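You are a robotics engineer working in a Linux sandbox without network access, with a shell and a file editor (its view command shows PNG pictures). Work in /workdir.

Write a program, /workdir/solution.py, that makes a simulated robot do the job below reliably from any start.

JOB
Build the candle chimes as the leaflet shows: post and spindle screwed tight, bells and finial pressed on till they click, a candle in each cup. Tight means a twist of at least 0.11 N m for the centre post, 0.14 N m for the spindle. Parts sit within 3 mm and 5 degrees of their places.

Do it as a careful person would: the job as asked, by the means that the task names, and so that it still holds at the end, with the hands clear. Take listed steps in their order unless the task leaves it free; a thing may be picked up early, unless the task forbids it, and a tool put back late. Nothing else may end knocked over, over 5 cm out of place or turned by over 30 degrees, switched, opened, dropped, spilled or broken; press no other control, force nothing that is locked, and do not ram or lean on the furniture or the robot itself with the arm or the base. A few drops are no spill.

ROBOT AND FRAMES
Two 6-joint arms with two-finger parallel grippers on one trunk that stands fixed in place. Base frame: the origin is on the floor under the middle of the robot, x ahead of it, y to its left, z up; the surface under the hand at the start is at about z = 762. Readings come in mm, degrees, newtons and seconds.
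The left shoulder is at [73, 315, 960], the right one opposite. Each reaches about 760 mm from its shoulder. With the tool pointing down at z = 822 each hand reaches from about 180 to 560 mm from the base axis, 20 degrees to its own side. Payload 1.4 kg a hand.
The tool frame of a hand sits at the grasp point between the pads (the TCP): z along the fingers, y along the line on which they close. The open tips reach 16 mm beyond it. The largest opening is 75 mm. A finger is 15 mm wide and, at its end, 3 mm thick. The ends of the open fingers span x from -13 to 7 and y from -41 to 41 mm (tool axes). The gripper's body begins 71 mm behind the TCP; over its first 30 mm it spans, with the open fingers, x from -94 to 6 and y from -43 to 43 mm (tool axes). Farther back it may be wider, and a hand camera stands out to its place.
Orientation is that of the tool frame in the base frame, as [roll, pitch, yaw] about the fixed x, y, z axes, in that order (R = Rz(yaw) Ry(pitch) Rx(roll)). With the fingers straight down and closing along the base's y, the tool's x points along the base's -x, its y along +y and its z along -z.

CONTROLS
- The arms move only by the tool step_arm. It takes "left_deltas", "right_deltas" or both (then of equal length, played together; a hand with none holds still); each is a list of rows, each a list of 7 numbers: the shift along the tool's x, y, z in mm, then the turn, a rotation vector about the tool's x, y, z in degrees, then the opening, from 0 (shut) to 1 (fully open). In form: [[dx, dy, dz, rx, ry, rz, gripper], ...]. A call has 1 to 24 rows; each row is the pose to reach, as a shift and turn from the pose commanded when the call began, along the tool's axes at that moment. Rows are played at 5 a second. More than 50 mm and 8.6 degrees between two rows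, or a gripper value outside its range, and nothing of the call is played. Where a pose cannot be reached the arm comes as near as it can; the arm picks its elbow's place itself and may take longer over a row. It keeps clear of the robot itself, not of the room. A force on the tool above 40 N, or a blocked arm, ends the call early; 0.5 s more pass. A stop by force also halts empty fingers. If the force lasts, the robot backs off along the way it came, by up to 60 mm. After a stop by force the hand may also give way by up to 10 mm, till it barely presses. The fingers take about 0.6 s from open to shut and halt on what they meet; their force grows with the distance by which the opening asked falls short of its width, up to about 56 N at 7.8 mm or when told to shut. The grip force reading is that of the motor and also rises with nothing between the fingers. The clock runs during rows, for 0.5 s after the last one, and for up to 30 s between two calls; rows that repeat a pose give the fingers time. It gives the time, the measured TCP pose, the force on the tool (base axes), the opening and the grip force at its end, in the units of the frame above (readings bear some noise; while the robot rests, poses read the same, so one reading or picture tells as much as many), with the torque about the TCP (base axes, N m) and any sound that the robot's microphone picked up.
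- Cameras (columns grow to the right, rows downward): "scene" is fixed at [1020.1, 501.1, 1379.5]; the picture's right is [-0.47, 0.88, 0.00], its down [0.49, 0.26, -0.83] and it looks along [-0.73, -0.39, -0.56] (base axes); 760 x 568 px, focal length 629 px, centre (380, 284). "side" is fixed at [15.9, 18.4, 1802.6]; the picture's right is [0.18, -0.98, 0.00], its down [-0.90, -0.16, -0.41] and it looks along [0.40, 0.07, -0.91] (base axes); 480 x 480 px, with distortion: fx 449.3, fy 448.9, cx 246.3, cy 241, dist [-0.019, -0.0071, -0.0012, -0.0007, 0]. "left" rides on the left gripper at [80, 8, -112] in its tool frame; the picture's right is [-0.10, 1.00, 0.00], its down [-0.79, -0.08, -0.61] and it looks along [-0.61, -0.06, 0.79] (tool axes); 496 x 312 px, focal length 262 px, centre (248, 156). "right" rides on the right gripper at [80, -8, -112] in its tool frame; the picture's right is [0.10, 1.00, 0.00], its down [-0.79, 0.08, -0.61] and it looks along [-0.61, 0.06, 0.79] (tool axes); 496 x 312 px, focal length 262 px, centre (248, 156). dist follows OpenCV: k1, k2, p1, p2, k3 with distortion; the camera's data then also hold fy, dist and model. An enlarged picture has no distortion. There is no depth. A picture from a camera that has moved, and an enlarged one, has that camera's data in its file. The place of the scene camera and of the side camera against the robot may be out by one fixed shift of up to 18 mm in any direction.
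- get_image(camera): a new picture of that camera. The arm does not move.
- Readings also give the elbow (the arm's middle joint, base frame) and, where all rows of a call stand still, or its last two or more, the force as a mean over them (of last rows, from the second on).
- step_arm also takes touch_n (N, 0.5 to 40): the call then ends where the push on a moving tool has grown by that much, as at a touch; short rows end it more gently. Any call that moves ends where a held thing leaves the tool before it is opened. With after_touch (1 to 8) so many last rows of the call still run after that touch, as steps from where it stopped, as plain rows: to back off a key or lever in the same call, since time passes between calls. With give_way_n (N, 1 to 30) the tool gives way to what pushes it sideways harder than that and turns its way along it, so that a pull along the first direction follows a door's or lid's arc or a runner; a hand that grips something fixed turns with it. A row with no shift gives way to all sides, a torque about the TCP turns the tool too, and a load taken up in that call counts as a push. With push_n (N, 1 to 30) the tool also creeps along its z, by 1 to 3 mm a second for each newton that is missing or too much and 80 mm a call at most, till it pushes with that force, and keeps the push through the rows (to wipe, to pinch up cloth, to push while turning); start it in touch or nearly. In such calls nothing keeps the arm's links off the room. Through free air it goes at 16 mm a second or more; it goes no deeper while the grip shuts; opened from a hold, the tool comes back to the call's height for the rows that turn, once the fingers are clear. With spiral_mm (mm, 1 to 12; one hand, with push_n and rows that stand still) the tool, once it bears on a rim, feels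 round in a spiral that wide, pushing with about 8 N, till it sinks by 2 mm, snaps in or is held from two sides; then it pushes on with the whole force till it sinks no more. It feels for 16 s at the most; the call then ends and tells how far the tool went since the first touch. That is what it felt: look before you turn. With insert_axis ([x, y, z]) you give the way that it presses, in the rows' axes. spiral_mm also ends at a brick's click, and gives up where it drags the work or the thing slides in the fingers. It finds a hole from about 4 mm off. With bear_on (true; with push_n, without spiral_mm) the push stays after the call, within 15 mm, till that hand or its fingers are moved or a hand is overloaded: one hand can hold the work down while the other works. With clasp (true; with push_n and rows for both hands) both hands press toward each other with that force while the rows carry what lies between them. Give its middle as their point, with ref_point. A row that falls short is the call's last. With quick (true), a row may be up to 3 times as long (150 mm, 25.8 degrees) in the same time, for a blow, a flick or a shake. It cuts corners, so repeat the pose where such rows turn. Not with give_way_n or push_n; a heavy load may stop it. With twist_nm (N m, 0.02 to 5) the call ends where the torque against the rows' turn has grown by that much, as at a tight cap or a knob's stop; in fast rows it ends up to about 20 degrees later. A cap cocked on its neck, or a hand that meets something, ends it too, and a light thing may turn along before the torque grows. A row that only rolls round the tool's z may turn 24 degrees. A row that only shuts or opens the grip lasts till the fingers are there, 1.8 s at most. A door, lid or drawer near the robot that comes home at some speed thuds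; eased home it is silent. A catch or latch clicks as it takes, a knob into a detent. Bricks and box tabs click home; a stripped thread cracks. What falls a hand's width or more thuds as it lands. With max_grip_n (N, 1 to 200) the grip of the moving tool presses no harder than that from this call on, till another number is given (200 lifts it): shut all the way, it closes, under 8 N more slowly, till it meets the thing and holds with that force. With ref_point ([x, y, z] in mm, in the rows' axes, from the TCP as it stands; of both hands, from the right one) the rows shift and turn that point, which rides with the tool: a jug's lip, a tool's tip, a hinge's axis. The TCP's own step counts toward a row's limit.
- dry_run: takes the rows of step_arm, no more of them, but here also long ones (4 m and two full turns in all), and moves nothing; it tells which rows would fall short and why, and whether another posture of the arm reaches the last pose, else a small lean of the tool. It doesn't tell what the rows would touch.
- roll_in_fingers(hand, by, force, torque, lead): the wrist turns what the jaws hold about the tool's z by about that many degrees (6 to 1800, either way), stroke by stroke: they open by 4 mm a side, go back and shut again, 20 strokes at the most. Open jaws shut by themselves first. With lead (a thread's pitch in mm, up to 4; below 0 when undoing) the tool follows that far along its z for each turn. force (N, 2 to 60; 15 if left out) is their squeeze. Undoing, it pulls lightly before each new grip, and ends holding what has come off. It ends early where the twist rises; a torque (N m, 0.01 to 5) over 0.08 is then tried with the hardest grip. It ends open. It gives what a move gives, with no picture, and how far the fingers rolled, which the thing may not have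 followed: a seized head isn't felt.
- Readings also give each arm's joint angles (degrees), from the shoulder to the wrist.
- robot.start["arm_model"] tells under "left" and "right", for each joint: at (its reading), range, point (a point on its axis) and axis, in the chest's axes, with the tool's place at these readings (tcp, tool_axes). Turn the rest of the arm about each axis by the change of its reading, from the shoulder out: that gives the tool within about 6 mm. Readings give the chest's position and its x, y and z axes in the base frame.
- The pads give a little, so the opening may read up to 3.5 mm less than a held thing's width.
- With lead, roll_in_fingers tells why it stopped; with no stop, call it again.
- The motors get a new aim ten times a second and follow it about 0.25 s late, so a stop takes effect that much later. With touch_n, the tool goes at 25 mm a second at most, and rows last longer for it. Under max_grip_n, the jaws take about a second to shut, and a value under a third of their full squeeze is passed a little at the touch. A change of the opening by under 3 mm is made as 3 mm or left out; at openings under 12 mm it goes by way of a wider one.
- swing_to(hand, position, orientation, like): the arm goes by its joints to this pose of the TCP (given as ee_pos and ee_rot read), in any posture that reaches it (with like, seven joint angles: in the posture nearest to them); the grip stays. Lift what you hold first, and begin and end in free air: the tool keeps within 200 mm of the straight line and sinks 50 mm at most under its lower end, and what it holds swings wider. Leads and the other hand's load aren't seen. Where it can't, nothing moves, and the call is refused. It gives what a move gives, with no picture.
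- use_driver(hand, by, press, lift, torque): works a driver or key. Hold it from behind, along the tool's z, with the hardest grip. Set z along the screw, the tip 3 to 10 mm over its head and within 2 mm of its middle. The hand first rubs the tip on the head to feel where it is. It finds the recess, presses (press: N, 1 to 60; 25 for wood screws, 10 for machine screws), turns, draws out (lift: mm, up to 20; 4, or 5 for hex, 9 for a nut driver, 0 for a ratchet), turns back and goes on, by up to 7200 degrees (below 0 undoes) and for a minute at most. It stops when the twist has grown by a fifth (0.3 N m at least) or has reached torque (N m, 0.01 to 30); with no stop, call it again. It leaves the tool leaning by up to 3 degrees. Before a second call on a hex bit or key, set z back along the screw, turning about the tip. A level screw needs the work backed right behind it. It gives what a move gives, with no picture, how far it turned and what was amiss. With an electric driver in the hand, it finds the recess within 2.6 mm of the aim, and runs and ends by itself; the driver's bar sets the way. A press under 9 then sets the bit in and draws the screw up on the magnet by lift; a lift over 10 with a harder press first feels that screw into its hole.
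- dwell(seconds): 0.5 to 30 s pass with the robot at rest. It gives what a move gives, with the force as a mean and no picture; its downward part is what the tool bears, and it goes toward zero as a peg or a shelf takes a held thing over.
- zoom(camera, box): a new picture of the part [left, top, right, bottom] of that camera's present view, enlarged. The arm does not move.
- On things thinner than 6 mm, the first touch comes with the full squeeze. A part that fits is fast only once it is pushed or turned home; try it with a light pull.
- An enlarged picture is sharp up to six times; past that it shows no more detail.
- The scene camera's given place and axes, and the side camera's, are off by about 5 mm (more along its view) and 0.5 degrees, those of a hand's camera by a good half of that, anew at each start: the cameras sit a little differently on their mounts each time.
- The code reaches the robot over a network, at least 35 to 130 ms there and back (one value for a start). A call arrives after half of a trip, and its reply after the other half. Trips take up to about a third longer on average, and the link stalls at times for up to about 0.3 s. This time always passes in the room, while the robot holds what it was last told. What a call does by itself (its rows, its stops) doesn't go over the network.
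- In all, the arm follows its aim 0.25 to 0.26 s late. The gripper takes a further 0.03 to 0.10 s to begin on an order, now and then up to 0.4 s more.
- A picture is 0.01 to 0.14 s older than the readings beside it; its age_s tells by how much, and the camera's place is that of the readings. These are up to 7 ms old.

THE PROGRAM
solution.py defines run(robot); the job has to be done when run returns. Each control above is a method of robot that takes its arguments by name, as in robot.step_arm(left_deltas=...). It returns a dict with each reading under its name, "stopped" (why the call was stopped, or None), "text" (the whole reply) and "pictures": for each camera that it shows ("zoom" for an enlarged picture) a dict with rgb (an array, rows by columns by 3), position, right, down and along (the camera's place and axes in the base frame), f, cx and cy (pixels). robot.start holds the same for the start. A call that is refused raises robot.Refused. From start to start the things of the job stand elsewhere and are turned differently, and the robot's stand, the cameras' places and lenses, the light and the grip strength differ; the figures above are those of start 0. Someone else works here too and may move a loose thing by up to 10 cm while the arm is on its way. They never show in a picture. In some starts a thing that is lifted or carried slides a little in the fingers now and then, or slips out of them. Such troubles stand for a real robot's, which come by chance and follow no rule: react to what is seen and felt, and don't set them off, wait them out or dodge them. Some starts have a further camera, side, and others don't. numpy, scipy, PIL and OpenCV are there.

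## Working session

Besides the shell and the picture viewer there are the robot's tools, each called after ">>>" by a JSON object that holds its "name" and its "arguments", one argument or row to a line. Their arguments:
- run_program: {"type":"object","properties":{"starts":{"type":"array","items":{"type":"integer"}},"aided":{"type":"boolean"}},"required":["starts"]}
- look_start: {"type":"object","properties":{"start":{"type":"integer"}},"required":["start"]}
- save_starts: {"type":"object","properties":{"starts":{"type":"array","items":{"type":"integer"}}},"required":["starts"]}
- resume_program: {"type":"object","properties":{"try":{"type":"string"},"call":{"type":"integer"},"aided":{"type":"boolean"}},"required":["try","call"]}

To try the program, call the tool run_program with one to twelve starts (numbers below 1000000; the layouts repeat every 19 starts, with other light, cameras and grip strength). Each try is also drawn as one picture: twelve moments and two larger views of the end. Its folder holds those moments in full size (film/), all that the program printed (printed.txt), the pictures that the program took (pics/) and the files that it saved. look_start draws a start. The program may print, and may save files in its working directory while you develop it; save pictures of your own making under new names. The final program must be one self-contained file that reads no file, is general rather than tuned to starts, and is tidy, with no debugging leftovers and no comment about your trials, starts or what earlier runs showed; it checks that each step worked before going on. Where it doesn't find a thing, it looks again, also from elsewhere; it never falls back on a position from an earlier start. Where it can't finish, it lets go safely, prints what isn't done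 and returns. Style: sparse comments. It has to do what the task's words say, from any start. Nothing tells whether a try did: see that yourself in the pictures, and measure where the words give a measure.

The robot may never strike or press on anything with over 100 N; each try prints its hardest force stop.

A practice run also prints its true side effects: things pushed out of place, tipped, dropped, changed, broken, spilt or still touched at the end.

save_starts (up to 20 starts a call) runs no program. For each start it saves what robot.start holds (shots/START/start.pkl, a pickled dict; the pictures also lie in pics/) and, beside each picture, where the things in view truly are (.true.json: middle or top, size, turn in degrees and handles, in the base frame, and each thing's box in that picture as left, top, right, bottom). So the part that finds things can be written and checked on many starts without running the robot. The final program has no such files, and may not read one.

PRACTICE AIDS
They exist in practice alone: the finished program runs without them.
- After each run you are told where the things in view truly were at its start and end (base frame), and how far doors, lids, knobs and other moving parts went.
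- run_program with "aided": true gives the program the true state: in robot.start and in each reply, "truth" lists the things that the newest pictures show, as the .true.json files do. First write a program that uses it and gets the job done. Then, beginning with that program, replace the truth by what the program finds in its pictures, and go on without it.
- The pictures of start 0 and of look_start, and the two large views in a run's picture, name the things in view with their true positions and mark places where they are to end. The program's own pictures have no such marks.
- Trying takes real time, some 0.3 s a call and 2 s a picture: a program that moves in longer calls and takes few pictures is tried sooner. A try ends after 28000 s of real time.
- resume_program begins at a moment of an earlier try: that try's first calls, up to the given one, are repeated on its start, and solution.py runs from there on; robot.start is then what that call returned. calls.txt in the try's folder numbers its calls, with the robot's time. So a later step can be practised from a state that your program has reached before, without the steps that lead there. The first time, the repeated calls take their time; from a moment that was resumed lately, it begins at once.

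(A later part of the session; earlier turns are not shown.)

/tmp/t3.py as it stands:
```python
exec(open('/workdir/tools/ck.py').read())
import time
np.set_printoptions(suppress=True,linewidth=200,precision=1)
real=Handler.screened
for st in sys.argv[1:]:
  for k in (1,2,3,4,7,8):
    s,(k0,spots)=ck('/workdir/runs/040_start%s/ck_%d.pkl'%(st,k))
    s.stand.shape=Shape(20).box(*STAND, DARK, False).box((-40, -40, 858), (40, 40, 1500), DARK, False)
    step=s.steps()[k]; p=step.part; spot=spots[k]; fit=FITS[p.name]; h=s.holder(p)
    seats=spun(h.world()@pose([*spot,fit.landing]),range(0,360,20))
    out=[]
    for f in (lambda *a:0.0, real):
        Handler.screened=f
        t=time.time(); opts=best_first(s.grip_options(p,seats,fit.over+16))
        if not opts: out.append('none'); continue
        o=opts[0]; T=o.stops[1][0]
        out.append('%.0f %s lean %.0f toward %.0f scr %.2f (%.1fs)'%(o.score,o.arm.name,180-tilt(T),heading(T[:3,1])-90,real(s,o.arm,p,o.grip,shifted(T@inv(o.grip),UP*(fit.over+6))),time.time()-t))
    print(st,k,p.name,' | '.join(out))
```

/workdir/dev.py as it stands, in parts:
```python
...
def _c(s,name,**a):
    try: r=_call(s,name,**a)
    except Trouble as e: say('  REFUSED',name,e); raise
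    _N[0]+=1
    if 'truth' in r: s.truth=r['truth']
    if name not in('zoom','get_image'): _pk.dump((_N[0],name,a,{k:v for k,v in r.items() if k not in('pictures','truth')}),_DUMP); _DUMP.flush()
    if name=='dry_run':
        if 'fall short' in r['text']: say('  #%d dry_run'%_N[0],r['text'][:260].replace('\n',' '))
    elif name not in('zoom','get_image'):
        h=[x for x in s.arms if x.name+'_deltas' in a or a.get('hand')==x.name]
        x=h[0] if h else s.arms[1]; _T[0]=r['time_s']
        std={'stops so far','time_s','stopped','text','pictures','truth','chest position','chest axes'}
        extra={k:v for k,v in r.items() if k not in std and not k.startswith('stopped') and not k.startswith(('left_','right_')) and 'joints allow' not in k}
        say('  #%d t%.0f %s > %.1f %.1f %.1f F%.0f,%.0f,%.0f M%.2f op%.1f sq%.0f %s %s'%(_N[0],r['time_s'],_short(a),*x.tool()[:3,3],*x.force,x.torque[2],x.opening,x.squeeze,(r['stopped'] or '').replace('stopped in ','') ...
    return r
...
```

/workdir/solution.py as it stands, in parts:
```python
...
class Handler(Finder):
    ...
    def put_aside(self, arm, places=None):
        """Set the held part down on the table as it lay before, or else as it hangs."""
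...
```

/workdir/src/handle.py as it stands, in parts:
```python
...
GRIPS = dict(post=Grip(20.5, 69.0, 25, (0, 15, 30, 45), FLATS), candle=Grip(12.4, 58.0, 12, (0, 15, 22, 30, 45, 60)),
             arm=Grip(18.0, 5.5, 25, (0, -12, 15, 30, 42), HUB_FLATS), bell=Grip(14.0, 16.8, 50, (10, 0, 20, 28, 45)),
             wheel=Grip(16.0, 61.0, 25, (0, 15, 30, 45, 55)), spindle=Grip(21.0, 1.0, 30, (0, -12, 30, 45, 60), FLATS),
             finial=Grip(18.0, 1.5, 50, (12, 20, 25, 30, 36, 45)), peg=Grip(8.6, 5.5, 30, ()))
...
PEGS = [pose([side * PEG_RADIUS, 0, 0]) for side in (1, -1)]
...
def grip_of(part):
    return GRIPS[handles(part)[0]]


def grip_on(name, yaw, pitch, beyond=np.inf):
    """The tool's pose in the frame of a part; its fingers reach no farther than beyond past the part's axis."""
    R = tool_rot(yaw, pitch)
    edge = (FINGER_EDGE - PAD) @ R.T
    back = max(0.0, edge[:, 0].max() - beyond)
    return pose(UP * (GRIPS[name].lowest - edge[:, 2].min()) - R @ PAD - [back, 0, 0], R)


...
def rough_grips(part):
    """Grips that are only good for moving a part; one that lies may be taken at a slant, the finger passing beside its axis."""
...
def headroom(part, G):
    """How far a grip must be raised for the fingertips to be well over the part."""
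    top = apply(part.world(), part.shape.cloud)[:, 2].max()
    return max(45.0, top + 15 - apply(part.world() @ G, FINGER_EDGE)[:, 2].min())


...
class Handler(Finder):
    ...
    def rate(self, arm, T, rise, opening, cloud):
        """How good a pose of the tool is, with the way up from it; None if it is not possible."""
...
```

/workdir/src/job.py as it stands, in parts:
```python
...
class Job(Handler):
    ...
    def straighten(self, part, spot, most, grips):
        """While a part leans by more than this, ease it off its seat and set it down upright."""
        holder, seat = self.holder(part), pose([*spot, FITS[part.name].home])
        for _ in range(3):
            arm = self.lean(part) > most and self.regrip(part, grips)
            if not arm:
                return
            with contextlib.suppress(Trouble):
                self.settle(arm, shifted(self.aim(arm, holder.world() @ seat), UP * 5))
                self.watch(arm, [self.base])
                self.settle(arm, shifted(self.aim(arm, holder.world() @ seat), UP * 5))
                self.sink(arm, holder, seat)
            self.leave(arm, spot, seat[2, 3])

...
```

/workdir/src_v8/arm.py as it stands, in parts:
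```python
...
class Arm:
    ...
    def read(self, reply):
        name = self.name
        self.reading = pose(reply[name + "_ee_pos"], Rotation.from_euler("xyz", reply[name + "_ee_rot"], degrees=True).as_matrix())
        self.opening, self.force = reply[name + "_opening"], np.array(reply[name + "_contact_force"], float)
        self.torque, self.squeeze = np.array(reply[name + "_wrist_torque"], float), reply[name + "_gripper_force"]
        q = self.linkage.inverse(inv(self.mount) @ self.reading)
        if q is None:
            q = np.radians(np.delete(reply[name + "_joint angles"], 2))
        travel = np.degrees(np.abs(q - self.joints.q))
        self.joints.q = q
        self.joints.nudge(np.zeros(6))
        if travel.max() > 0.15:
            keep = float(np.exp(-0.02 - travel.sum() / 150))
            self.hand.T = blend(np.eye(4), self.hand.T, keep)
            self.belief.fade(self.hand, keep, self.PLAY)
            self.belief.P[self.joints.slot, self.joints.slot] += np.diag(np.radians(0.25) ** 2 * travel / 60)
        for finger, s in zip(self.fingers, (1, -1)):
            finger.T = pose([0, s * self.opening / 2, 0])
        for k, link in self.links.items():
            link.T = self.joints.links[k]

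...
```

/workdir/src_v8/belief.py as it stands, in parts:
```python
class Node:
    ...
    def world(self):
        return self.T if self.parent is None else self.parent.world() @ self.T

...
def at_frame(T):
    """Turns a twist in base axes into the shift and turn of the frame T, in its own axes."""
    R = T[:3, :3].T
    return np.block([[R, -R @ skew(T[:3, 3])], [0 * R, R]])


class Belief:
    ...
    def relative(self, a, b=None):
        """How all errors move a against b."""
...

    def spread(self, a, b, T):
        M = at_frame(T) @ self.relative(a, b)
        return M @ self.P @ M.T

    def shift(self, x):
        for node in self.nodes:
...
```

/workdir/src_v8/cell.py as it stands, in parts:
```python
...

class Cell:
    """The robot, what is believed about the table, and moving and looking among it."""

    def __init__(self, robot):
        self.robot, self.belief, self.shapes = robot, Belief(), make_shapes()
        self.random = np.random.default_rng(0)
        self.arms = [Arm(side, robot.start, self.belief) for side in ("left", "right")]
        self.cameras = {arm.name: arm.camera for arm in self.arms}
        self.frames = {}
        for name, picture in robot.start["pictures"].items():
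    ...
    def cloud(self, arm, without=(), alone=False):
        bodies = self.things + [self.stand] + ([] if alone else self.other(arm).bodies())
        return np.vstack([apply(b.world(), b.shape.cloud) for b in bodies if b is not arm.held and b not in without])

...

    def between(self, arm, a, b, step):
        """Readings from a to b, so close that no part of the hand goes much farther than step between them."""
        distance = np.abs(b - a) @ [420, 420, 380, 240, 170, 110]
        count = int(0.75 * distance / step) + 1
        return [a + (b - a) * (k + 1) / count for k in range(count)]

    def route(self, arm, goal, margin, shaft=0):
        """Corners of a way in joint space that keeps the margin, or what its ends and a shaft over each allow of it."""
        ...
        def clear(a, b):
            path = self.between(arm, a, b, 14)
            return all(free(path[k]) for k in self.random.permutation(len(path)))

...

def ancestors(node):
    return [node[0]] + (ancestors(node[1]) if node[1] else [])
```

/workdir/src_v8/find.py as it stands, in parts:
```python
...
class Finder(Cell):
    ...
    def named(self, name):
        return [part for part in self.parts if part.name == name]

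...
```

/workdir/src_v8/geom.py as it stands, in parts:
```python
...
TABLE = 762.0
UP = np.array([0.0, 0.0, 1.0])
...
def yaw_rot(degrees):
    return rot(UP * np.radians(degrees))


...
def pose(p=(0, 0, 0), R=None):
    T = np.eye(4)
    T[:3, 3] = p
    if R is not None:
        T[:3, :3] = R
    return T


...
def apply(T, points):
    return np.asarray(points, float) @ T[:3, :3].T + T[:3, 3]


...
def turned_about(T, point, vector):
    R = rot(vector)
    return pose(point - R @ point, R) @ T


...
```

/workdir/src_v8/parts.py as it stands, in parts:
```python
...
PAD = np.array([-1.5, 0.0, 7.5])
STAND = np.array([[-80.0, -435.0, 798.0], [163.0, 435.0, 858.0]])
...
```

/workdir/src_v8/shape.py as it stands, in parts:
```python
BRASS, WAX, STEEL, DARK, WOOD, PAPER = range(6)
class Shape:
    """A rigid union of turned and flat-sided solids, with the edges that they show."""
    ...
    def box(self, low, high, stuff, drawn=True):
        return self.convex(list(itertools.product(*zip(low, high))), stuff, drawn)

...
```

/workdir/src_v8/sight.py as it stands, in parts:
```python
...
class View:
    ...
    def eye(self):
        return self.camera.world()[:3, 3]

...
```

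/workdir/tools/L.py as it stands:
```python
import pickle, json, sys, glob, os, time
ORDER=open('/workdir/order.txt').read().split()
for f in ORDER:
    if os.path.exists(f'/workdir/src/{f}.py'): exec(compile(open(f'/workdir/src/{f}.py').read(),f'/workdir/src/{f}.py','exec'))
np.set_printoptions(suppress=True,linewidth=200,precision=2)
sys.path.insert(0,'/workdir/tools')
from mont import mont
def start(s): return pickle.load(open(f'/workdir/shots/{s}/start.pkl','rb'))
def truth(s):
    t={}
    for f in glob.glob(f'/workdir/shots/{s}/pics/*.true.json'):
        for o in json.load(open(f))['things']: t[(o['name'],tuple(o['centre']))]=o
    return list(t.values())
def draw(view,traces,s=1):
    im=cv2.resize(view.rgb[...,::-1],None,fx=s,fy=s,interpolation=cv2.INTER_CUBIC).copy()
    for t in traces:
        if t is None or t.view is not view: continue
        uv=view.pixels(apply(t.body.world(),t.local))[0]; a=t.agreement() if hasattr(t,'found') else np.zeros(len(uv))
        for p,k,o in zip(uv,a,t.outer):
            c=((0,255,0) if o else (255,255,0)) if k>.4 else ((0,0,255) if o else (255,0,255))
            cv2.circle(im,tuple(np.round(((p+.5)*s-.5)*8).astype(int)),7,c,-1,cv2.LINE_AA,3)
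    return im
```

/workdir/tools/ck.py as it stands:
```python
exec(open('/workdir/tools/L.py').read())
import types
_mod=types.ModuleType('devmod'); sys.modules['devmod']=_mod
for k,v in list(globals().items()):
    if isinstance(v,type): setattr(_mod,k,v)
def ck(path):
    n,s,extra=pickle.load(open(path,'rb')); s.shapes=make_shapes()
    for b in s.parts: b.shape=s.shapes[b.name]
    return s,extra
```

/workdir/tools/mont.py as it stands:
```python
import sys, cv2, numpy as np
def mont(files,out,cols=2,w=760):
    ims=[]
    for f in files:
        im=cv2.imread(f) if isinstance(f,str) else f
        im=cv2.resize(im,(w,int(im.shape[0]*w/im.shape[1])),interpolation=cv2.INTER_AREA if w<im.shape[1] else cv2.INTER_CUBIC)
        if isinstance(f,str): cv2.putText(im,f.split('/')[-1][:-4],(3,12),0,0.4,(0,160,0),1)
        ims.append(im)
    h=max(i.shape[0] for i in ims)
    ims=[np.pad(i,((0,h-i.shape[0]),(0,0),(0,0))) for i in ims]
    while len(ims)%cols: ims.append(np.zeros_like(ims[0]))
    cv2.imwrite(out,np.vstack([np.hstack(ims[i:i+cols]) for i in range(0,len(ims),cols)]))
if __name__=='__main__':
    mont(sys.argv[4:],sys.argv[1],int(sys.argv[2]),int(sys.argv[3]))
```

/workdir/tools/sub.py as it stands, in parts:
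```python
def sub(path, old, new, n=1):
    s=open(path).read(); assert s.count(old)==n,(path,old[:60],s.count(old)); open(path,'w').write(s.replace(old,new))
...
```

```bash
cd /workdir && cat > /tmp/e2.py <<'E'
exec(open('/workdir/tools/sub.py').read())
sub('/workdir/src/belief.py','''    def spread(self, a, b, T):
        M = at_frame(T) @ self.relative(a, b)
        return M @ self.P @ M.T

''','',1)
sub('/workdir/src/arm.py','''        self.opening, self.force = reply[name + "_opening"], np.array(reply[name + "_contact_force"], float)
        self.torque, self.squeeze = np.array(reply[name + "_wrist_torque"], float), reply[name + "_gripper_force"]
''','''        self.opening, self.torque = reply[name + "_opening"], np.array(reply[name + "_wrist_torque"], float)
''',1)
sub('/workdir/src/cell.py','''    def between(self, arm, a, b, step):
        """Readings from a to b, so close that no part of the hand goes much farther than step between them."""
        distance = np.abs(b - a) @ [420, 420, 380, 240, 170, 110]
        count = int(0.75 * distance / step) + 1
        return [a + (b - a) * (k + 1) / count for k in range(count)]

''','',1)
sub('/workdir/src/cell.py','self.between(arm, a, b,','readings_between(a, b,',2)
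sub('/workdir/src/cell.py','''def ancestors(node):
    return [node[0]] + (ancestors(node[1]) if node[1] else [])''','',1)
sub('/workdir/src/cell.py','''class Cell:
''','''def readings_between(a, b, step):
    """Joint readings from a to b, so close that no part of the hand goes much farther than step between them."""
    distance = np.abs(b - a) @ [420, 420, 380, 240, 170, 110]
    count = int(0.75 * distance / step) + 1
    return [a + (b - a) * (k + 1) / count for k in range(count)]


def ancestors(node):
    return [node[0]] + (ancestors(node[1]) if node[1] else [])


class Cell:
''',1)
s=open('/workdir/src/cell.py').read().rstrip()+'\n'; open('/workdir/src/cell.py','w').write(s)
sub('/workdir/src/job.py','''                with contextlib.suppress(Trouble):
                    self.put_aside(arm)
            arm.held = None
            with contextlib.suppress(Trouble):
''','''                with contextlib.suppress(Trouble, ValueError):
                    self.put_aside(arm)
            arm.held = None
            with contextlib.suppress(Trouble, ValueError):
''',1)
sub('/workdir/dev.py','*x.force,x.torque[2],x.opening,x.squeeze,',"*r[x.name+'_contact_force'],x.torque[2],x.opening,r[x.name+'_gripper_force'],",1)
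E
grep -n "\.force\b\|\.squeeze" src/*.py | cut -c1-170; python3 /tmp/e2.py && grep -n "\.force\b\|\.squeeze\|between" src/*.py | cut -c1-170; ./mk.sh && python3 -c "
import importlib.util
s=importlib.util.spec_from_file_location('s','/workdir/solution.py'); m=importlib.util.module_from_spec(s); s.loader.exec_module(m); print('ok',m.run)"; python3 -m pyflakes solution.py 2>&1 | head; grep -c "" solution.py; python3 /tmp/t3.py 123 | head -2
```

```text
src/arm.py:117:        self.opening, self.force = reply[name + "_opening"], np.array(reply[name + "_contact_force"], float)
src/arm.py:118:        self.torque, self.squeeze = np.array(reply[name + "_wrist_torque"], float), reply[name + "_gripper_force"]
src/handle.py:278:        self.close(arm, part, grip_of(part).force)
src/cell.py:9:def readings_between(a, b, step):
src/cell.py:10:    """Joint readings from a to b, so close that no part of the hand goes much farther than step between them."""
src/cell.py:165:            path = readings_between(a, b, 14)
src/cell.py:205:            fine = readings_between(a, b, 3)
src/geom.py:80:    """The distance (mm) and the angle (degrees) between two poses."""
src/handle.py:98:    """How wide the part is between the pads, at this pose in the hand."""
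src/handle.py:100:    between = points[np.all(np.abs(points - [PAD[0], 0, 0]) < [9, 25, 13.5], axis=1)]
src/handle.py:101:    return np.ptp(between[:, 1]) if len(between) else 0.0
src/handle.py:278:        self.close(arm, part, grip_of(part).force)
src/job.py:139:        """By how much the bell arm is turned from midway between the candles."""
src/job.py:188:        """The arm lies midway between the candles."""
ok <function run at 0x7fb1fa421e40>
python3.13: No module named pyflakes
2378
123 1 candle 92 left lean 22 toward -60 scr 0.67 (0.6s) | 90 left lean 15 toward -40 scr 0.33 (0.5s)
123 2 candle 93 left lean 15 toward -119 scr 0.00 (0.7s) | 93 left lean 15 toward -119 scr 0.00 (0.8s)
```

>>> {"name": "run_program", "arguments": {
  "starts": [200,201,202,203,204,205,206,207]
}}

```text
start 200: the program ran to its end; ended at 1352 s after 1106 calls; force stops 0; side effects: none; picture: runs/041_start200/film.png
truly, at the start (base frame, mm): chime base middle [434.0, 12.0, 779.0], turned 19.0 degrees; chime candle middle [423.0, 290.0, 818.0], turned -88.0 degrees; chime candle middle [425.0, 245.0, 818.0], turned -88.0 degrees; chime candle middle [427.0, 200.0, 818.0], turned -88.0 degrees; chime candle middle [428.0, 155.0, 818.0], turned -88.0 degrees; bell arm middle [323.0, -198.0, 775.0], turned -4.0 degrees; vane wheel middle [307.0, -314.0, 806.0], turned -70.0 degrees; centre post middle [424.0, -171.0, 830.0], turned -127.0 degrees; spindle middle [236.0, -98.0, 773.0], turned -73.0 degrees; bell middle [320.0, 193.0, 777.0], turned 92.0 degrees; bell middle [212.0, 130.0, 777.0], turned 55.0 degrees; flame finial middle [574.0, 193.0, 771.0], turned 141.0 degrees; candle rack middle [426.0, 223.0, 775.0], turned -88.0 degrees; leaflet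 middle [696.0, -108.0, 895.0], turned -84.0 degrees; flapjack middle [523.0, 694.0, 779.0], turned -171.0 degrees; flapjack middle [556.0, 700.0, 779.0], turned -171.0 degrees
truly, at the end (base frame, mm): chime base middle [434.0, 12.0, 779.0], turned 18.0 degrees; chime candle middle [385.0, 37.0, 822.0], turned -119.0 degrees; chime candle middle [459.0, 62.0, 822.0], turned -41.0 degrees; chime candle middle [409.0, -38.0, 822.0], turned -160.0 degrees; chime candle middle [484.0, -13.0, 822.0], turned -120.0 degrees; bell arm middle [435.0, 12.0, 912.0], turned 18.0 degrees; vane wheel middle [434.0, 12.0, 963.0], turned -36.0 degrees; centre post middle [434.0, 12.0, 853.0], turned -118.0 degrees; spindle middle [434.0, 12.0, 951.0], turned -168.0 degrees; bell middle [490.0, 30.0, 921.0], turned 68.0 degrees; bell middle [380.0, -6.0, 921.0], turned 137.0 degrees; flame finial middle [434.0, 12.0, 1018.0], turned -147.0 degrees; travel candle middle [20.0, -620.0, 758.0], turned -168.0 degrees; candle rack middle [419.0, 221.0, 775.0], turned -88.0 degrees; tea light box middle [30.0, -720.0, 757.0], turned 178.0 degrees; flapjack middle [523.0, 694.0, 779.0], turned -171.0 degrees

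start 201: the program ran to its end; ended at 1119 s after 817 calls; force stops 0; side effects: none; picture: runs/041_start201/film.png
truly, at the start (base frame, mm): chime base middle [303.0, 69.0, 779.0], turned 87.0 degrees; chime candle middle [380.0, 357.0, 818.0], turned -90.0 degrees; chime candle middle [380.0, 312.0, 818.0], turned -90.0 degrees; chime candle middle [380.0, 267.0, 818.0], turned -90.0 degrees; chime candle middle [380.0, 222.0, 818.0], turned -90.0 degrees; bell arm middle [202.0, -241.0, 775.0], turned -100.0 degrees; vane wheel middle [335.0, -252.0, 806.0], turned 162.0 degrees; centre post middle [269.0, -97.0, 830.0], turned -62.0 degrees; spindle middle [176.0, -49.0, 773.0], turned -147.0 degrees; bell middle [232.0, 199.0, 777.0], turned -149.0 degrees; bell middle [219.0, 347.0, 777.0], turned -105.0 degrees; flame finial middle [453.0, 270.0, 771.0], turned 84.0 degrees; candle rack middle [380.0, 290.0, 775.0], turned -90.0 degrees; leaflet middle [585.0, -163.0, 895.0], turned -73.0 degrees
truly, at the end (base frame, mm): chime base middle [303.0, 69.0, 779.0], turned 87.0 degrees; chime candle middle [266.0, 110.0, 822.0], turned -84.0 degrees; chime candle middle [345.0, 106.0, 822.0], turned -84.0 degrees; chime candle middle [262.0, 32.0, 822.0], turned -164.0 degrees; chime candle middle [340.0, 27.0, 822.0], turned -124.0 degrees; bell arm middle [186.0, -309.0, 775.0], turned -100.0 degrees; vane wheel middle [335.0, -252.0, 806.0], turned 162.0 degrees; centre post middle [303.0, 69.0, 853.0], turned -50.0 degrees; spindle middle [309.0, -110.0, 772.0], turned -46.0 degrees; bell middle [232.0, 199.0, 777.0], turned -149.0 degrees; bell middle [219.0, 347.0, 777.0], turned -105.0 degrees; flame finial middle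 [453.0, 270.0, 771.0], turned 84.0 degrees; candle rack middle [379.0, 290.0, 775.0], turned -90.0 degrees; travel candle middle [-30.0, -570.0, 758.0], turned -168.0 degrees; tea light box middle [-20.0, -670.0, 757.0], turned 178.0 degrees; flapjack middle [473.0, 744.0, 779.0], turned -171.0 degrees
Stopped, because no way to take the arm. Not done: bell arm on the post, spindle screwed tight, bell 1 pressed on, bell 2 pressed on, vane wheel on the spindle, finial pressed on.

start 202: the program ran to its end; ended at 1282 s after 997 calls; force stops 0; side effects: none; picture: runs/041_start202/film.png
truly, at the start (base frame, mm): chime base middle [415.0, -23.0, 779.0], turned 168.0 degrees; chime candle middle [448.0, 330.0, 818.0], turned -112.0 degrees; chime candle middle [430.0, 288.0, 818.0], turned -112.0 degrees; chime candle middle [413.0, 247.0, 818.0], turned -112.0 degrees; chime candle middle [396.0, 205.0, 818.0], turned -112.0 degrees; bell arm middle [295.0, -145.0, 775.0], turned -90.0 degrees; vane wheel middle [318.0, -309.0, 806.0], turned -8.0 degrees; centre post middle [520.0, -188.0, 830.0], turned -91.0 degrees; spindle middle [473.0, -301.0, 773.0], turned 60.0 degrees; bell middle [316.0, 157.0, 777.0], turned -70.0 degrees; bell middle [558.0, 181.0, 777.0], turned 99.0 degrees; flame finial middle [226.0, 365.0, 771.0], turned -52.0 degrees; candle rack middle [422.0, 268.0, 775.0], turned -112.0 degrees; leaflet middle [669.0, -126.0, 895.0], turned -86.0 degrees
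truly, at the end (base frame, mm): chime base middle [414.0, -22.0, 779.0], turned 169.0 degrees; chime candle middle [383.0, 24.0, 822.0], turned -171.0 degrees; chime candle middle [460.0, 9.0, 822.0], turned -94.0 degrees; chime candle middle [369.0, -54.0, 822.0], turned 130.0 degrees; chime candle middle [446.0, -68.0, 822.0], turned -132.0 degrees; bell arm middle [414.0, -23.0, 912.0], turned -101.0 degrees; vane wheel middle [415.0, -22.0, 963.0], turned 10.0 degrees; centre post middle [414.0, -22.0, 853.0], turned -63.0 degrees; spindle middle [414.0, -22.0, 951.0], turned 173.0 degrees; bell middle [404.0, -80.0, 921.0], turned -89.0 degrees; bell middle [425.0, 34.0, 921.0], turned 75.0 degrees; flame finial middle [415.0, -22.0, 1018.0], turned 104.0 degrees; candle rack middle [419.0, 269.0, 775.0], turned -112.0 degrees; travel candle middle [20.0, -620.0, 758.0], turned -168.0 degrees; tea light box middle [30.0, -720.0, 757.0], turned 178.0 degrees; votive box middle [-85.0, -620.0, 761.0], turned 176.0 degrees

start 203: the program ran to its end; ended at 1334 s after 1053 calls; force stops 0; side effects: none; picture: runs/041_start203/film.png
truly, at the start (base frame, mm): chime base middle [417.0, 8.0, 779.0], turned 164.0 degrees; chime candle middle [438.0, 322.0, 818.0], turned -92.0 degrees; chime candle middle [436.0, 277.0, 818.0], turned -92.0 degrees; chime candle middle [435.0, 232.0, 818.0], turned -92.0 degrees; chime candle middle [434.0, 187.0, 818.0], turned -92.0 degrees; bell arm middle [274.0, -20.0, 775.0], turned -78.0 degrees; vane wheel middle [440.0, -292.0, 806.0], turned 64.0 degrees; centre post middle [405.0, -139.0, 830.0], turned -101.0 degrees; spindle middle [284.0, -240.0, 773.0], turned 168.0 degrees; bell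 middle [343.0, 207.0, 777.0], turned -141.0 degrees; bell middle [557.0, 233.0, 777.0], turned 60.0 degrees; flame finial middle [406.0, 495.0, 771.0], turned -165.0 degrees; candle rack middle [436.0, 254.0, 775.0], turned -92.0 degrees; leaflet middle [687.0, -65.0, 895.0], turned -78.0 degrees; flapjack middle [523.0, 744.0, 779.0], turned -171.0 degrees
truly, at the end (base frame, mm): chime base middle [418.0, 8.0, 779.0], turned 164.0 degrees; chime candle middle [390.0, 57.0, 822.0], turned -28.0 degrees; chime candle middle [466.0, 35.0, 822.0], turned -66.0 degrees; chime candle middle [369.0, -19.0, 822.0], turned 176.0 degrees; chime candle middle [444.0, -41.0, 822.0], turned -166.0 degrees; bell arm middle [418.0, 8.0, 912.0], turned -14.0 degrees; vane wheel middle [418.0, 8.0, 963.0], turned 106.0 degrees; centre post middle [418.0, 8.0, 853.0], turned -79.0 degrees; spindle middle [418.0, 8.0, 951.0], turned -140.0 degrees; bell middle [362.0, 23.0, 921.0], turned 180.0 degrees; bell middle [474.0, -6.0, 921.0], turned 40.0 degrees; flame finial middle [418.0, 9.0, 1018.0], turned 156.0 degrees; candle rack middle [435.0, 256.0, 775.0], turned -91.0 degrees; flapjack middle [523.0, 744.0, 779.0], turned -171.0 degrees

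start 204: the program ran to its end; ended at 1346 s after 1043 calls; force stops 0; side effects: none; picture: runs/041_start204/film.png
truly, at the start (base frame, mm): chime base middle [404.0, 9.0, 779.0], turned 29.0 degrees; chime candle middle [521.0, 317.0, 818.0], turned -66.0 degrees; chime candle middle [539.0, 276.0, 818.0], turned -66.0 degrees; chime candle middle [557.0, 234.0, 818.0], turned -66.0 degrees; chime candle middle [575.0, 193.0, 818.0], turned -66.0 degrees; bell arm middle [310.0, -171.0, 775.0], turned -174.0 degrees; vane wheel middle [377.0, -323.0, 806.0], turned 99.0 degrees; centre post middle [558.0, -111.0, 830.0], turned -92.0 degrees; spindle middle [469.0, -170.0, 773.0], turned 58.0 degrees; bell middle [417.0, 220.0, 777.0], turned -60.0 degrees; bell middle [327.0, 365.0, 777.0], turned -115.0 degrees; flame finial middle [292.0, 265.0, 771.0], turned -129.0 degrees; candle rack middle [548.0, 255.0, 775.0], turned -66.0 degrees; flapjack middle [573.0, 694.0, 779.0], turned -170.0 degrees
truly, at the end (base frame, mm): chime base middle [405.0, 9.0, 779.0], turned 32.0 degrees; chime candle middle [417.0, 63.0, 822.0], turned -27.0 degrees; chime candle middle [351.0, 22.0, 822.0], turned -127.0 degrees; chime candle middle [459.0, -4.0, 822.0], turned -72.0 degrees; chime candle middle [392.0, -44.0, 822.0], turned -67.0 degrees; bell arm middle [405.0, 9.0, 912.0], turned -148.0 degrees; vane wheel middle [404.0, 9.0, 963.0], turned 144.0 degrees; centre post middle [405.0, 9.0, 853.0], turned -63.0 degrees; spindle middle [405.0, 9.0, 951.0], turned -179.0 degrees; bell middle [356.0, -22.0, 921.0], turned -107.0 degrees; bell middle [455.0, 39.0, 921.0], turned -162.0 degrees; flame finial middle [404.0, 9.0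, 1018.0], turned 140.0 degrees; travel candle middle [70.0, -620.0, 758.0], turned -168.0 degrees; tea light box middle [80.0, -720.0, 757.0], turned 178.0 degrees; candle rack middle [537.0, 255.0, 775.0], turned -67.0 degrees; flapjack middle [573.0, 694.0, 779.0], turned -170.0 degrees

start 205: the program ran to its end; ended at 1264 s after 986 calls; force stops 0; side effects: none; picture: runs/041_start205/film.png
truly, at the start (base frame, mm): chime base middle [374.0, 3.0, 779.0], turned 41.0 degrees; chime candle middle [502.0, 298.0, 818.0], turned -82.0 degrees; chime candle middle [509.0, 253.0, 818.0], turned -82.0 degrees; chime candle middle [515.0, 208.0, 818.0], turned -82.0 degrees; chime candle middle [521.0, 164.0, 818.0], turned -82.0 degrees; bell arm middle [298.0, -298.0, 775.0], turned 126.0 degrees; vane wheel middle [479.0, -266.0, 806.0], turned 88.0 degrees; centre post middle [430.0, -143.0, 830.0], turned -100.0 degrees; spindle middle [354.0, -182.0, 773.0], turned -105.0 degrees; bell middle [428.0, 172.0, 777.0], turned 40.0 degrees; bell middle [300.0, 229.0, 777.0], turned -55.0 degrees; flame finial middle [364.0, 232.0, 771.0], turned 68.0 degrees; candle rack middle [512.0, 231.0, 775.0], turned -82.0 degrees
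truly, at the end (base frame, mm): chime base middle [374.0, 3.0, 779.0], turned 41.0 degrees; chime candle middle [379.0, 58.0, 822.0], turned -140.0 degrees; chime candle middle [319.0, 7.0, 822.0], turned 42.0 degrees; chime candle middle [430.0, -2.0, 822.0], turned -96.0 degrees; chime candle middle [370.0, -53.0, 822.0], turned -139.0 degrees; bell arm middle [374.0, 2.0, 912.0], turned -140.0 degrees; vane wheel middle [373.0, 2.0, 963.0], turned 116.0 degrees; centre post middle [374.0, 3.0, 853.0], turned -71.0 degrees; spindle middle [374.0, 3.0, 951.0], turned -145.0 degrees; bell middle [418.0, 40.0, 921.0], turned 22.0 degrees; bell middle [329.0, -35.0, 921.0], turned -171.0 degrees; flame finial middle [376.0, 5.0, 1017.0], turned 122.0 degrees; travel candle middle [70.0, -570.0, 758.0], turned -168.0 degrees; tea light box middle [80.0, -670.0, 757.0], turned 178.0 degrees; votive box middle [-35.0, -570.0, 761.0], turned 176.0 degrees; candle rack middle [511.0, 231.0, 775.0], turned -83.0 degrees

start 206: the program ran to its end; ended at 1412 s after 1084 calls; force stops 0; side effects: none; picture: runs/041_start206/film.png
truly, at the start (base frame, mm): chime base middle [455.0, 27.0, 779.0], turned 92.0 degrees; chime candle middle [491.0, 434.0, 818.0], turned -75.0 degrees; chime candle middle [502.0, 391.0, 818.0], turned -75.0 degrees; chime candle middle [513.0, 347.0, 818.0], turned -75.0 degrees; chime candle middle [525.0, 304.0, 818.0], turned -75.0 degrees; bell arm middle [302.0, -182.0, 775.0], turned 71.0 degrees; vane wheel middle [461.0, -255.0, 806.0], turned 177.0 degrees; centre post middle [513.0, -132.0, 830.0], turned -88.0 degrees; spindle middle [349.0, 166.0, 773.0], turned -138.0 degrees; bell middle [262.0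, 211.0, 777.0], turned -38.0 degrees; bell middle [419.0, 404.0, 777.0], turned -142.0 degrees; flame finial middle [475.0, 210.0, 771.0], turned -68.0 degrees; candle rack middle [508.0, 369.0, 775.0], turned -75.0 degrees
truly, at the end (base frame, mm): chime base middle [454.0, 29.0, 779.0], turned 94.0 degrees; chime candle middle [412.0, 65.0, 822.0], turned -137.0 degrees; chime candle middle [491.0, 71.0, 822.0], turned -64.0 degrees; chime candle middle [417.0, -13.0, 822.0], turned -95.0 degrees; chime candle middle [496.0, -8.0, 822.0], turned -136.0 degrees; bell arm middle [454.0, 29.0, 912.0], turned 97.0 degrees; vane wheel middle [454.0, 28.0, 963.0], turned -165.0 degrees; centre post middle [454.0, 29.0, 853.0], turned -67.0 degrees; spindle middle [454.0, 29.0, 951.0], turned 161.0 degrees; bell middle [447.0, 86.0, 921.0], turned 20.0 degrees; bell middle [461.0, -29.0, 921.0], turned 174.0 degrees; flame finial middle [454.0, 28.0, 1018.0], turned 111.0 degrees; travel candle middle [70.0, -520.0, 758.0], turned -168.0 degrees; tea light box middle [80.0, -620.0, 757.0], turned 178.0 degrees; candle rack middle [505.0, 368.0, 775.0], turned -75.0 degrees; votive box middle [-35.0, -520.0, 761.0], turned 176.0 degrees

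start 207: the program ran to its end; ended at 1357 s after 1109 calls; force stops 0; side effects: none; picture: runs/041_start207/film.png
truly, at the start (base frame, mm): chime base middle [499.0, 72.0, 779.0], turned -167.0 degrees; chime candle middle [633.0, 403.0, 818.0], turned -113.0 degrees; chime candle middle [616.0, 362.0, 818.0], turned -113.0 degrees; chime candle middle [598.0, 320.0, 818.0], turned -113.0 degrees; chime candle middle [581.0, 279.0, 818.0], turned -113.0 degrees; bell arm middle [318.0, -88.0, 775.0], turned -92.0 degrees; vane wheel middle [459.0, -230.0, 806.0], turned -15.0 degrees; centre post middle [534.0, -68.0, 830.0], turned -108.0 degrees; spindle middle [433.0, -88.0, 773.0], turned 125.0 degrees; bell middle [333.0, 282.0, 777.0], turned -17.0 degrees; bell middle [339.0, 162.0, 777.0], turned -90.0 degrees; flame finial middle [389.0, 419.0, 771.0], turned -171.0 degrees; travel candle middle [120.0, -520.0, 758.0], turned -168.0 degrees; tea light box middle [130.0, -620.0, 757.0], turned 178.0 degrees; matchbox middle [15.0, -620.0, 749.0], turned -174.0 degrees
truly, at the end (base frame, mm): chime base middle [504.0, 74.0, 779.0], turned -173.0 degrees; chime candle middle [538.0, 117.0, 822.0], turned -172.0 degrees; chime candle middle [460.0, 109.0, 822.0], turned -141.0 degrees; chime candle middle [547.0, 39.0, 822.0], turned -152.0 degrees; chime candle middle [470.0, 30.0, 822.0], turned -117.0 degrees; bell arm middle [505.0, 74.0, 912.0], turned -84.0 degrees; vane wheel middle [504.0, 74.0, 963.0], turned 14.0 degrees; centre post middle [504.0, 74.0, 853.0], turned -124.0 degrees; spindle middle [504.0, 74.0, 951.0], turned 170.0 degrees; bell middle [511.0, 16.0, 921.0], turned -40.0 degrees; bell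 middle [498.0, 131.0, 921.0], turned -91.0 degrees; flame finial middle [504.0, 74.0, 1018.0], turned -128.0 degrees; travel candle middle [120.0, -520.0, 758.0], turned -168.0 degrees; tea light box middle [130.0, -620.0, 757.0], turned 178.0 degrees; matchbox middle [15.0, -620.0, 749.0], turned -174.0 degrees; beeswax bar middle [15.0, -720.0, 751.0], turned 177.0 degrees
```

View /workdir/runs/041_start201/film.png

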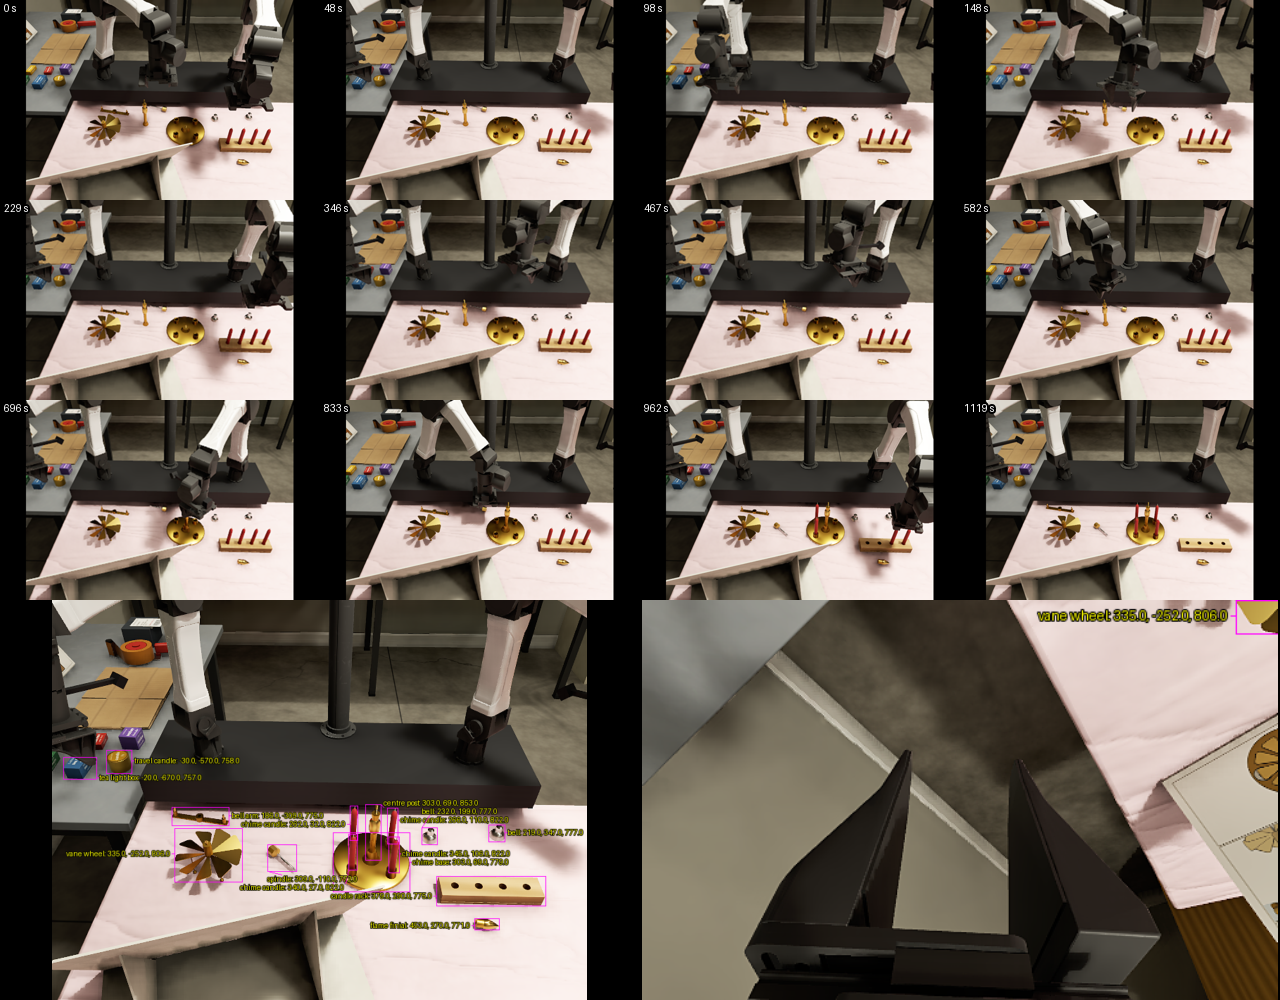

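```bash
cd /workdir; cp solution.py final_041.py; ls runs/041_start201 | head; wc -l runs/041_start201/calls.txt; tail -150 runs/041_start201/calls.txt | cut -c1-150 | awk 'NR%3==0'
```

```text
calls.txt
film
film.png
pics
printed.txt
solution.py
817 runs/041_start201/calls.txt
670 943.6 s step_arm
673 946.9 s step_arm
676 949.4 s zoom
679 952.0 s step_arm
682 954.6 s zoom
685 956.0 s dry_run
688 957.1 s step_arm
691 962.0 s zoom
694 965.2 s zoom
697 967.9 s step_arm
700 973.6 s step_arm
703 977.1 s zoom
706 979.5 s step_arm
709 982.0 s step_arm
712 983.5 s step_arm
715 986.0 s step_arm
718 989.8 s step_arm
721 993.2 s step_arm
724 994.5 s zoom
727 999.0 s step_arm
730 999.6 s zoom
733 1000.8 s dry_run
736 1001.9 s step_arm
739 1005.8 s zoom
742 1009.1 s zoom
745 1011.7 s step_arm
748 1016.9 s step_arm
751 1022.4 s step_arm
754 1024.2 s step_arm
757 1026.5 s step_arm
760 1027.9 s step_arm
763 1031.2 s step_arm
766 1034.4 s step_arm
769 1036.6 s zoom
772 1039.3 s step_arm
775 1042.0 s zoom
778 1050.7 s dry_run
781 1050.9 s dry_run
784 1055.4 s zoom
787 1056.7 s zoom
790 1060.3 s step_arm
793 1064.4 s step_arm
796 1070.3 s step_arm
799 1076.2 s step_arm
802 1082.1 s step_arm
805 1087.9 s step_arm
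808 1095.0 s step_arm
811 1102.3 s step_arm
814 1109.5 s step_arm
817 1119.3 s step_arm
```

```bash
cd /workdir && ls -d runs/*start{11,30,49,68,87,106} 2>/dev/null; cat > /tmp/cov.py <<'E'
exec(open('/workdir/tools/ck.py').read())
s,_=ck('/workdir/runs/040_start119/ck_0.pkl')
s.stand.shape=Shape(20).box(*STAND, DARK, False).box((-40, -40, 858), (40, 40, 1500), DARK, False)
for a in s.arms: a.joints.offsets=a.joints.offsets*0; a.shoulder.T=a.mount.copy(); a.hand.T=np.eye(4); a.refused=[]
name=sys.argv[1]; yaws=eval(sys.argv[2]); p=s.named(name)[0]; s.things=[p]; p.parent=None
ys=range(-450,1,50) if name in('arm','post','wheel') else range(0,501,50)
print('     ',' '.join('%5d'%y for y in ys))
for yaw in yaws:
  print('yaw',yaw)
  for x in (165,175,185,200,220,240):
    row=[]
    for y in ys:
        p.T=pose([x,y,TABLE],yaw_rot(yaw))
        cl={a:s.cloud(a,alone=True) for a in s.arms}
        r=''
        for a in s.arms:
            ok=any(s.rate(a,p.world()@G,headroom(p,G),grip_of(p).width+22,cl[a]) is not None for G,_ in rough_grips(p))
            r+=a.name[0].upper() if ok else '.'
        row.append('%5s'%r)
    print('%5d'%x,' '.join(row),flush=True)
E
(python3 /tmp/cov.py arm "(-100,0,45)" > /tmp/cov_arm.txt &  for n in bell post wheel; do echo $n; python3 /tmp/cov.py $n "(0,)"; done; wait); cat /tmp/cov_arm.txt
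```

```text
runs/006_start11
runs/007_start11
runs/008_start11
runs/009_start11
runs/014_start30
runs/017_start11
runs/022_start11
runs/023_start11
runs/027_start11
runs/028_start49
runs/029_start68
runs/032_start87
runs/037_start106
bell
          0    50   100   150   200   250   300   350   400   450   500
yaw 0
  165    ..    ..    ..    ..    ..    ..    ..    ..    ..    L.    L.
  175    LR    LR    LR    LR    L.    ..    ..    ..    L.    L.    L.
  185    LR    LR    LR    LR    LR    ..    ..    ..    L.    L.    L.
  200    LR    LR    LR    LR    LR    LR    ..    L.    L.    L.    L.
  220    LR    LR    LR    LR    LR    LR    LR    L.    L.    L.    L.
  240    LR    LR    LR    LR    LR    LR    LR    L.    L.    L.    L.
post
       -450  -400  -350  -300  -250  -200  -150  -100   -50     0
yaw 0
  165    .R    .R    ..    ..    ..    ..    ..    LR    ..    ..
  175    .R    .R    ..    ..    ..    .R    .R    LR    LR    LR
  185    .R    .R    ..    ..    ..    .R    LR    LR    LR    LR
  200    .R    .R    .R    .R    LR    LR    LR    LR    LR    LR
  220    .R    .R    .R    LR    LR    LR    LR    LR    LR    LR
  240    .R    .R    .R    LR    LR    LR    LR    LR    LR    LR
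wheel
       -450  -400  -350  -300  -250  -200  -150  -100   -50     0
yaw 0
  165    .R    ..    ..    ..    ..    ..    ..    LR    ..    ..
  175    .R    .R    ..    ..    ..    .R    LR    LR    LR    LR
  185    .R    .R    .R    ..    .R    .R    LR    LR    LR    LR
  200    .R    .R    .R    LR    LR    LR    LR    LR    LR    LR
  220    .R    .R    LR    LR    LR    LR    LR    LR    LR    LR
  240    .R    .R    LR    LR    LR    LR    LR    LR    LR    LR
       -450  -400  -350  -300  -250  -200  -150  -100   -50     0
yaw -100
  165    .R    ..    ..    ..    ..    ..    ..    ..    ..    ..
  175    .R    .R    .R    ..    ..    LR    LR    LR    LR    LR
  185    .R    .R    .R    ..    .R    LR    LR    LR    LR    LR
  200    .R    .R    .R    .R    .R    LR    LR    LR    LR    LR
  220    .R    .R    .R    LR    LR    LR    LR    LR    LR    LR
  240    .R    .R    .R    LR    LR    LR    LR    LR    LR    LR
yaw 0
  165    .R    ..    ..    ..    ..    ..    ..    ..    ..    ..
  175    .R    ..    ..    ..    ..    ..    ..    ..    ..    ..
  185    .R    .R    .R    .R    .R    LR    LR    LR    LR    LR
  200    .R    .R    .R    .R    .R    LR    LR    LR    LR    LR
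  220    .R    .R    .R    LR    LR    LR    LR    LR    LR    LR
  240    .R    .R    .R    LR    LR    LR    LR    LR    LR    LR
yaw 45
  165    .R    ..    ..    ..    ..    ..    ..    ..    ..    ..
  175    .R    ..    ..    ..    ..    ..    ..    ..    ..    ..
  185    .R    .R    .R    .R    .R    LR    LR    LR    LR    LR
  200    .R    .R    .R    .R    .R    LR    LR    LR    LR    LR
  220    .R    .R    .R    LR    LR    LR    LR    LR    LR    LR
  240    .R    .R    .R    LR    LR    LR    LR    LR    LR    LR
```

```bash
cd /workdir && python3 - <<'E'
exec(open('/workdir/tools/L.py').read())
import collections
d=collections.defaultdict(list)
for s in range(19):
    try: t=truth(s)
    except Exception as e: continue
    for o in t: d[o['name']].append((s,*map(int,o['centre'][:2]),int(o.get('yaw',o.get('turn',0)))))
for n in ('bell arm','bell','centre post','vane wheel','spindle','flame finial','chime base','candle rack'):
    print(n, sorted(set(d[n]),key=lambda r:r[1])[:9])
E
```

```text
bell arm [(3, 198, -165, -104), (2, 202, -203, -83), (11, 202, -241, -100), (18, 219, -39, 95), (4, 268, -178, 147), (13, 274, -20, -78), (8, 287, -198, 67), (12, 295, -145, -90), (15, 298, -298, 126)]
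bell [(10, 212, 130, 55), (11, 219, 347, -105), (1, 219, 76, 162), (11, 232, 199, -149), (0, 247, 166, 32), (18, 260, 189, -51), (16, 262, 211, -38), (0, 277, 417, 88), (6, 286, 350, -62)]
centre post [(11, 269, -97, -62), (8, 308, -66, -105), (2, 336, -90, -105), (3, 345, -113, -64), (13, 405, -139, -101), (6, 418, -45, -114), (10, 424, -171, -127), (15, 430, -143, -100), (18, 443, -109, -83)]
vane wheel [(4, 273, -310, -86), (10, 307, -314, -70), (18, 308, -259, -175), (3, 316, -227, -100), (12, 318, -309, -8), (11, 335, -252, 162), (14, 377, -323, 99), (2, 384, -224, 112), (5, 401, -260, -66)]
spindle [(11, 176, -49, -147), (1, 227, -21, 29), (10, 236, -98, -73), (8, 248, -1, -127), (6, 281, -82, -9), (13, 284, -240, 168), (0, 296, -197, -92), (7, 333, -175, -52), (3, 340, 198, 75)]
flame finial [(12, 226, 365, -52), (4, 239, 181, 54), (8, 245, 478, -137), (3, 246, 209, -2), (18, 271, 122, 100), (2, 272, 396, 22), (14, 292, 265, -129), (9, 293, 402, 110), (6, 339, 269, 139)]
chime base [(11, 303, 69, 87), (4, 303, 36, -99), (2, 311, 26, -85), (3, 348, 30, -79), (6, 362, 102, -32), (15, 374, 3, 41), (7, 383, -45, -5), (9, 392, -30, -99), (0, 395, 82, 172)]
candle rack [(2, 294, 251, -87), (3, 379, 369, -87), (11, 380, 290, -90), (18, 393, 311, -80), (12, 422, 268, -112), (10, 426, 223, -88), (13, 436, 255, -92), (0, 440, 334, -74), (4, 453, 206, -90)]
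```

```bash
cd /workdir && cat > /tmp/cov2.py <<'E'
exec(open('/workdir/tools/ck.py').read())
s,_=ck('/workdir/runs/040_start119/ck_0.pkl')
s.stand.shape=Shape(20).box(*STAND, DARK, False).box((-40, -40, 858), (40, 40, 1500), DARK, False)
for a in s.arms: a.joints.offsets=a.joints.offsets*0; a.shoulder.T=a.mount.copy(); a.hand.T=np.eye(4); a.refused=[]
def test(name,kind,F,x,y,yaw0,rolls=(0,)):
    p=s.named(name)[0]; s.things=[p]; p.parent=None; p.T=pose([x,y,TABLE],yaw_rot(yaw0))
    out=[]
    for a in s.arms:
        cl=s.cloud(a,alone=True)
        for pitch in (-30,-20,-10,0,10,20,30,45,55,65,75):
            for yaw in range(0,360,10):
              for roll in rolls:
                G=F@grip_on(kind,yaw-yaw0,pitch)
                if roll: G=turned_about(G,apply(G,PAD),np.cross(G[:3,1],UP)*np.radians(roll))
                r=s.rate(a,p.world()@G,headroom(p,G),GRIPS[kind].width+22,cl)
                if r is not None: out.append((round(r),a.name[0],pitch,yaw,roll))
    print(name,kind,x,y,yaw0,len(out),sorted(out)[::-1][:9],flush=True)
for x,y in((185,300),(200,310),(175,250),(175,340)):
    test('bell','bell',np.eye(4),x,y,0)
    test('bell','bell',np.eye(4),x,y,0,(-15,15))
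test('arm','arm',np.eye(4),186,-309,-100)
for F in PEGS: test('arm','peg',F,186,-309,-100)
E
python3 /tmp/cov2.py
```

```text
bell bell 185 300 0 12 [(42, 'l', -30, 350, 0), (42, 'l', -30, 10, 0), (42, 'l', -30, 0, 0), (41, 'l', -20, 340, 0), (40, 'l', -30, 340, 0), (40, 'l', -30, 20, 0), (31, 'l', -20, 350, 0), (18, 'l', -20, 330, 0), (18, 'l', -20, 30, 0)]
bell bell 185 300 0 32 [(34, 'l', -20, 350, -15), (34, 'l', -20, 340, -15), (34, 'l', -20, 20, 15), (34, 'l', -20, 10, 15), (34, 'l', -20, 0, 15), (34, 'l', -20, 0, -15), (34, 'l', -30, 350, -15), (34, 'l', -30, 340, -15), (34, 'l', -30, 20, 15)]
bell bell 200 310 0 32 [(42, 'l', -20, 350, 0), (42, 'l', -20, 20, 0), (42, 'l', -20, 10, 0), (42, 'l', -20, 0, 0), (42, 'l', -30, 350, 0), (42, 'l', -30, 20, 0), (42, 'l', -30, 10, 0), (42, 'l', -30, 0, 0), (41, 'l', -10, 340, 0)]
bell bell 200 310 0 102 [(34, 'l', -10, 350, -15), (34, 'l', -10, 340, -15), (34, 'l', -10, 330, -15), (34, 'l', -10, 320, -15), (34, 'l', -10, 310, -15), (34, 'l', -10, 300, -15), (34, 'l', -10, 60, 15), (34, 'l', -10, 50, 15), (34, 'l', -10, 40, 15)]
bell bell 175 250 0 5 [(41, 'l', -30, 0, 0), (31, 'l', -20, 10, 0), (29, 'l', -30, 350, 0), (29, 'l', -30, 10, 0), (21, 'l', -20, 0, 0)]
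bell bell 175 250 0 16 [(34, 'l', -20, 0, 15), (34, 'l', -30, 0, 15), (33, 'l', -10, 0, 15), (33, 'l', -30, 0, -15), (32, 'r', 0, 0, 15), (32, 'l', -20, 350, 15), (30, 'l', 0, 0, 15), (30, 'l', -30, 350, 15), (29, 'r', -10, 350, 15)]
bell bell 175 340 0 6 [(41, 'l', -30, 0, 0), (39, 'l', -20, 0, 0), (31, 'l', -20, 350, 0), (30, 'l', -10, 350, 0), (29, 'l', -30, 350, 0), (29, 'l', -30, 10, 0)]
bell bell 175 340 0 14 [(34, 'l', -20, 0, -15), (34, 'l', -30, 0, -15), (33, 'l', -10, 0, -15), (33, 'l', -30, 0, 15), (32, 'l', -20, 10, -15), (31, 'l', -10, 10, -15), (30, 'l', -20, 350, -15), (30, 'l', -30, 350, 15), (30, 'l', -30, 350, -15)]
arm arm 186 -309 -100 14 [(36, 'r', -30, 20, 0), (35, 'r', -20, 20, 0), (34, 'r', -30, 0, 0), (33, 'r', -30, 350, 0), (33, 'r', -30, 340, 0), (33, 'r', -30, 10, 0), (32, 'r', -20, 10, 0), (29, 'r', -20, 0, 0), (27, 'r', -20, 330, 0)]
arm peg 186 -309 -100 10 [(35, 'r', -20, 350, 0), (33, 'r', -10, 0, 0), (33, 'r', -30, 350, 0), (33, 'r', -30, 0, 0), (32, 'r', -20, 10, 0), (32, 'r', -20, 0, 0), (32, 'r', -30, 10, 0), (31, 'r', -10, 10, 0), (29, 'r', 0, 0, 0)]
arm peg 186 -309 -100 32 [(39, 'r', -20, 40, 0), (38, 'r', -30, 40, 0), (37, 'r', -20, 30, 0), (36, 'r', -20, 20, 0), (36, 'r', -30, 30, 0), (35, 'r', -20, 350, 0), (34, 'r', -30, 350, 0), (34, 'r', -30, 320, 0), (33, 'r', -10, 340, 0)]
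```

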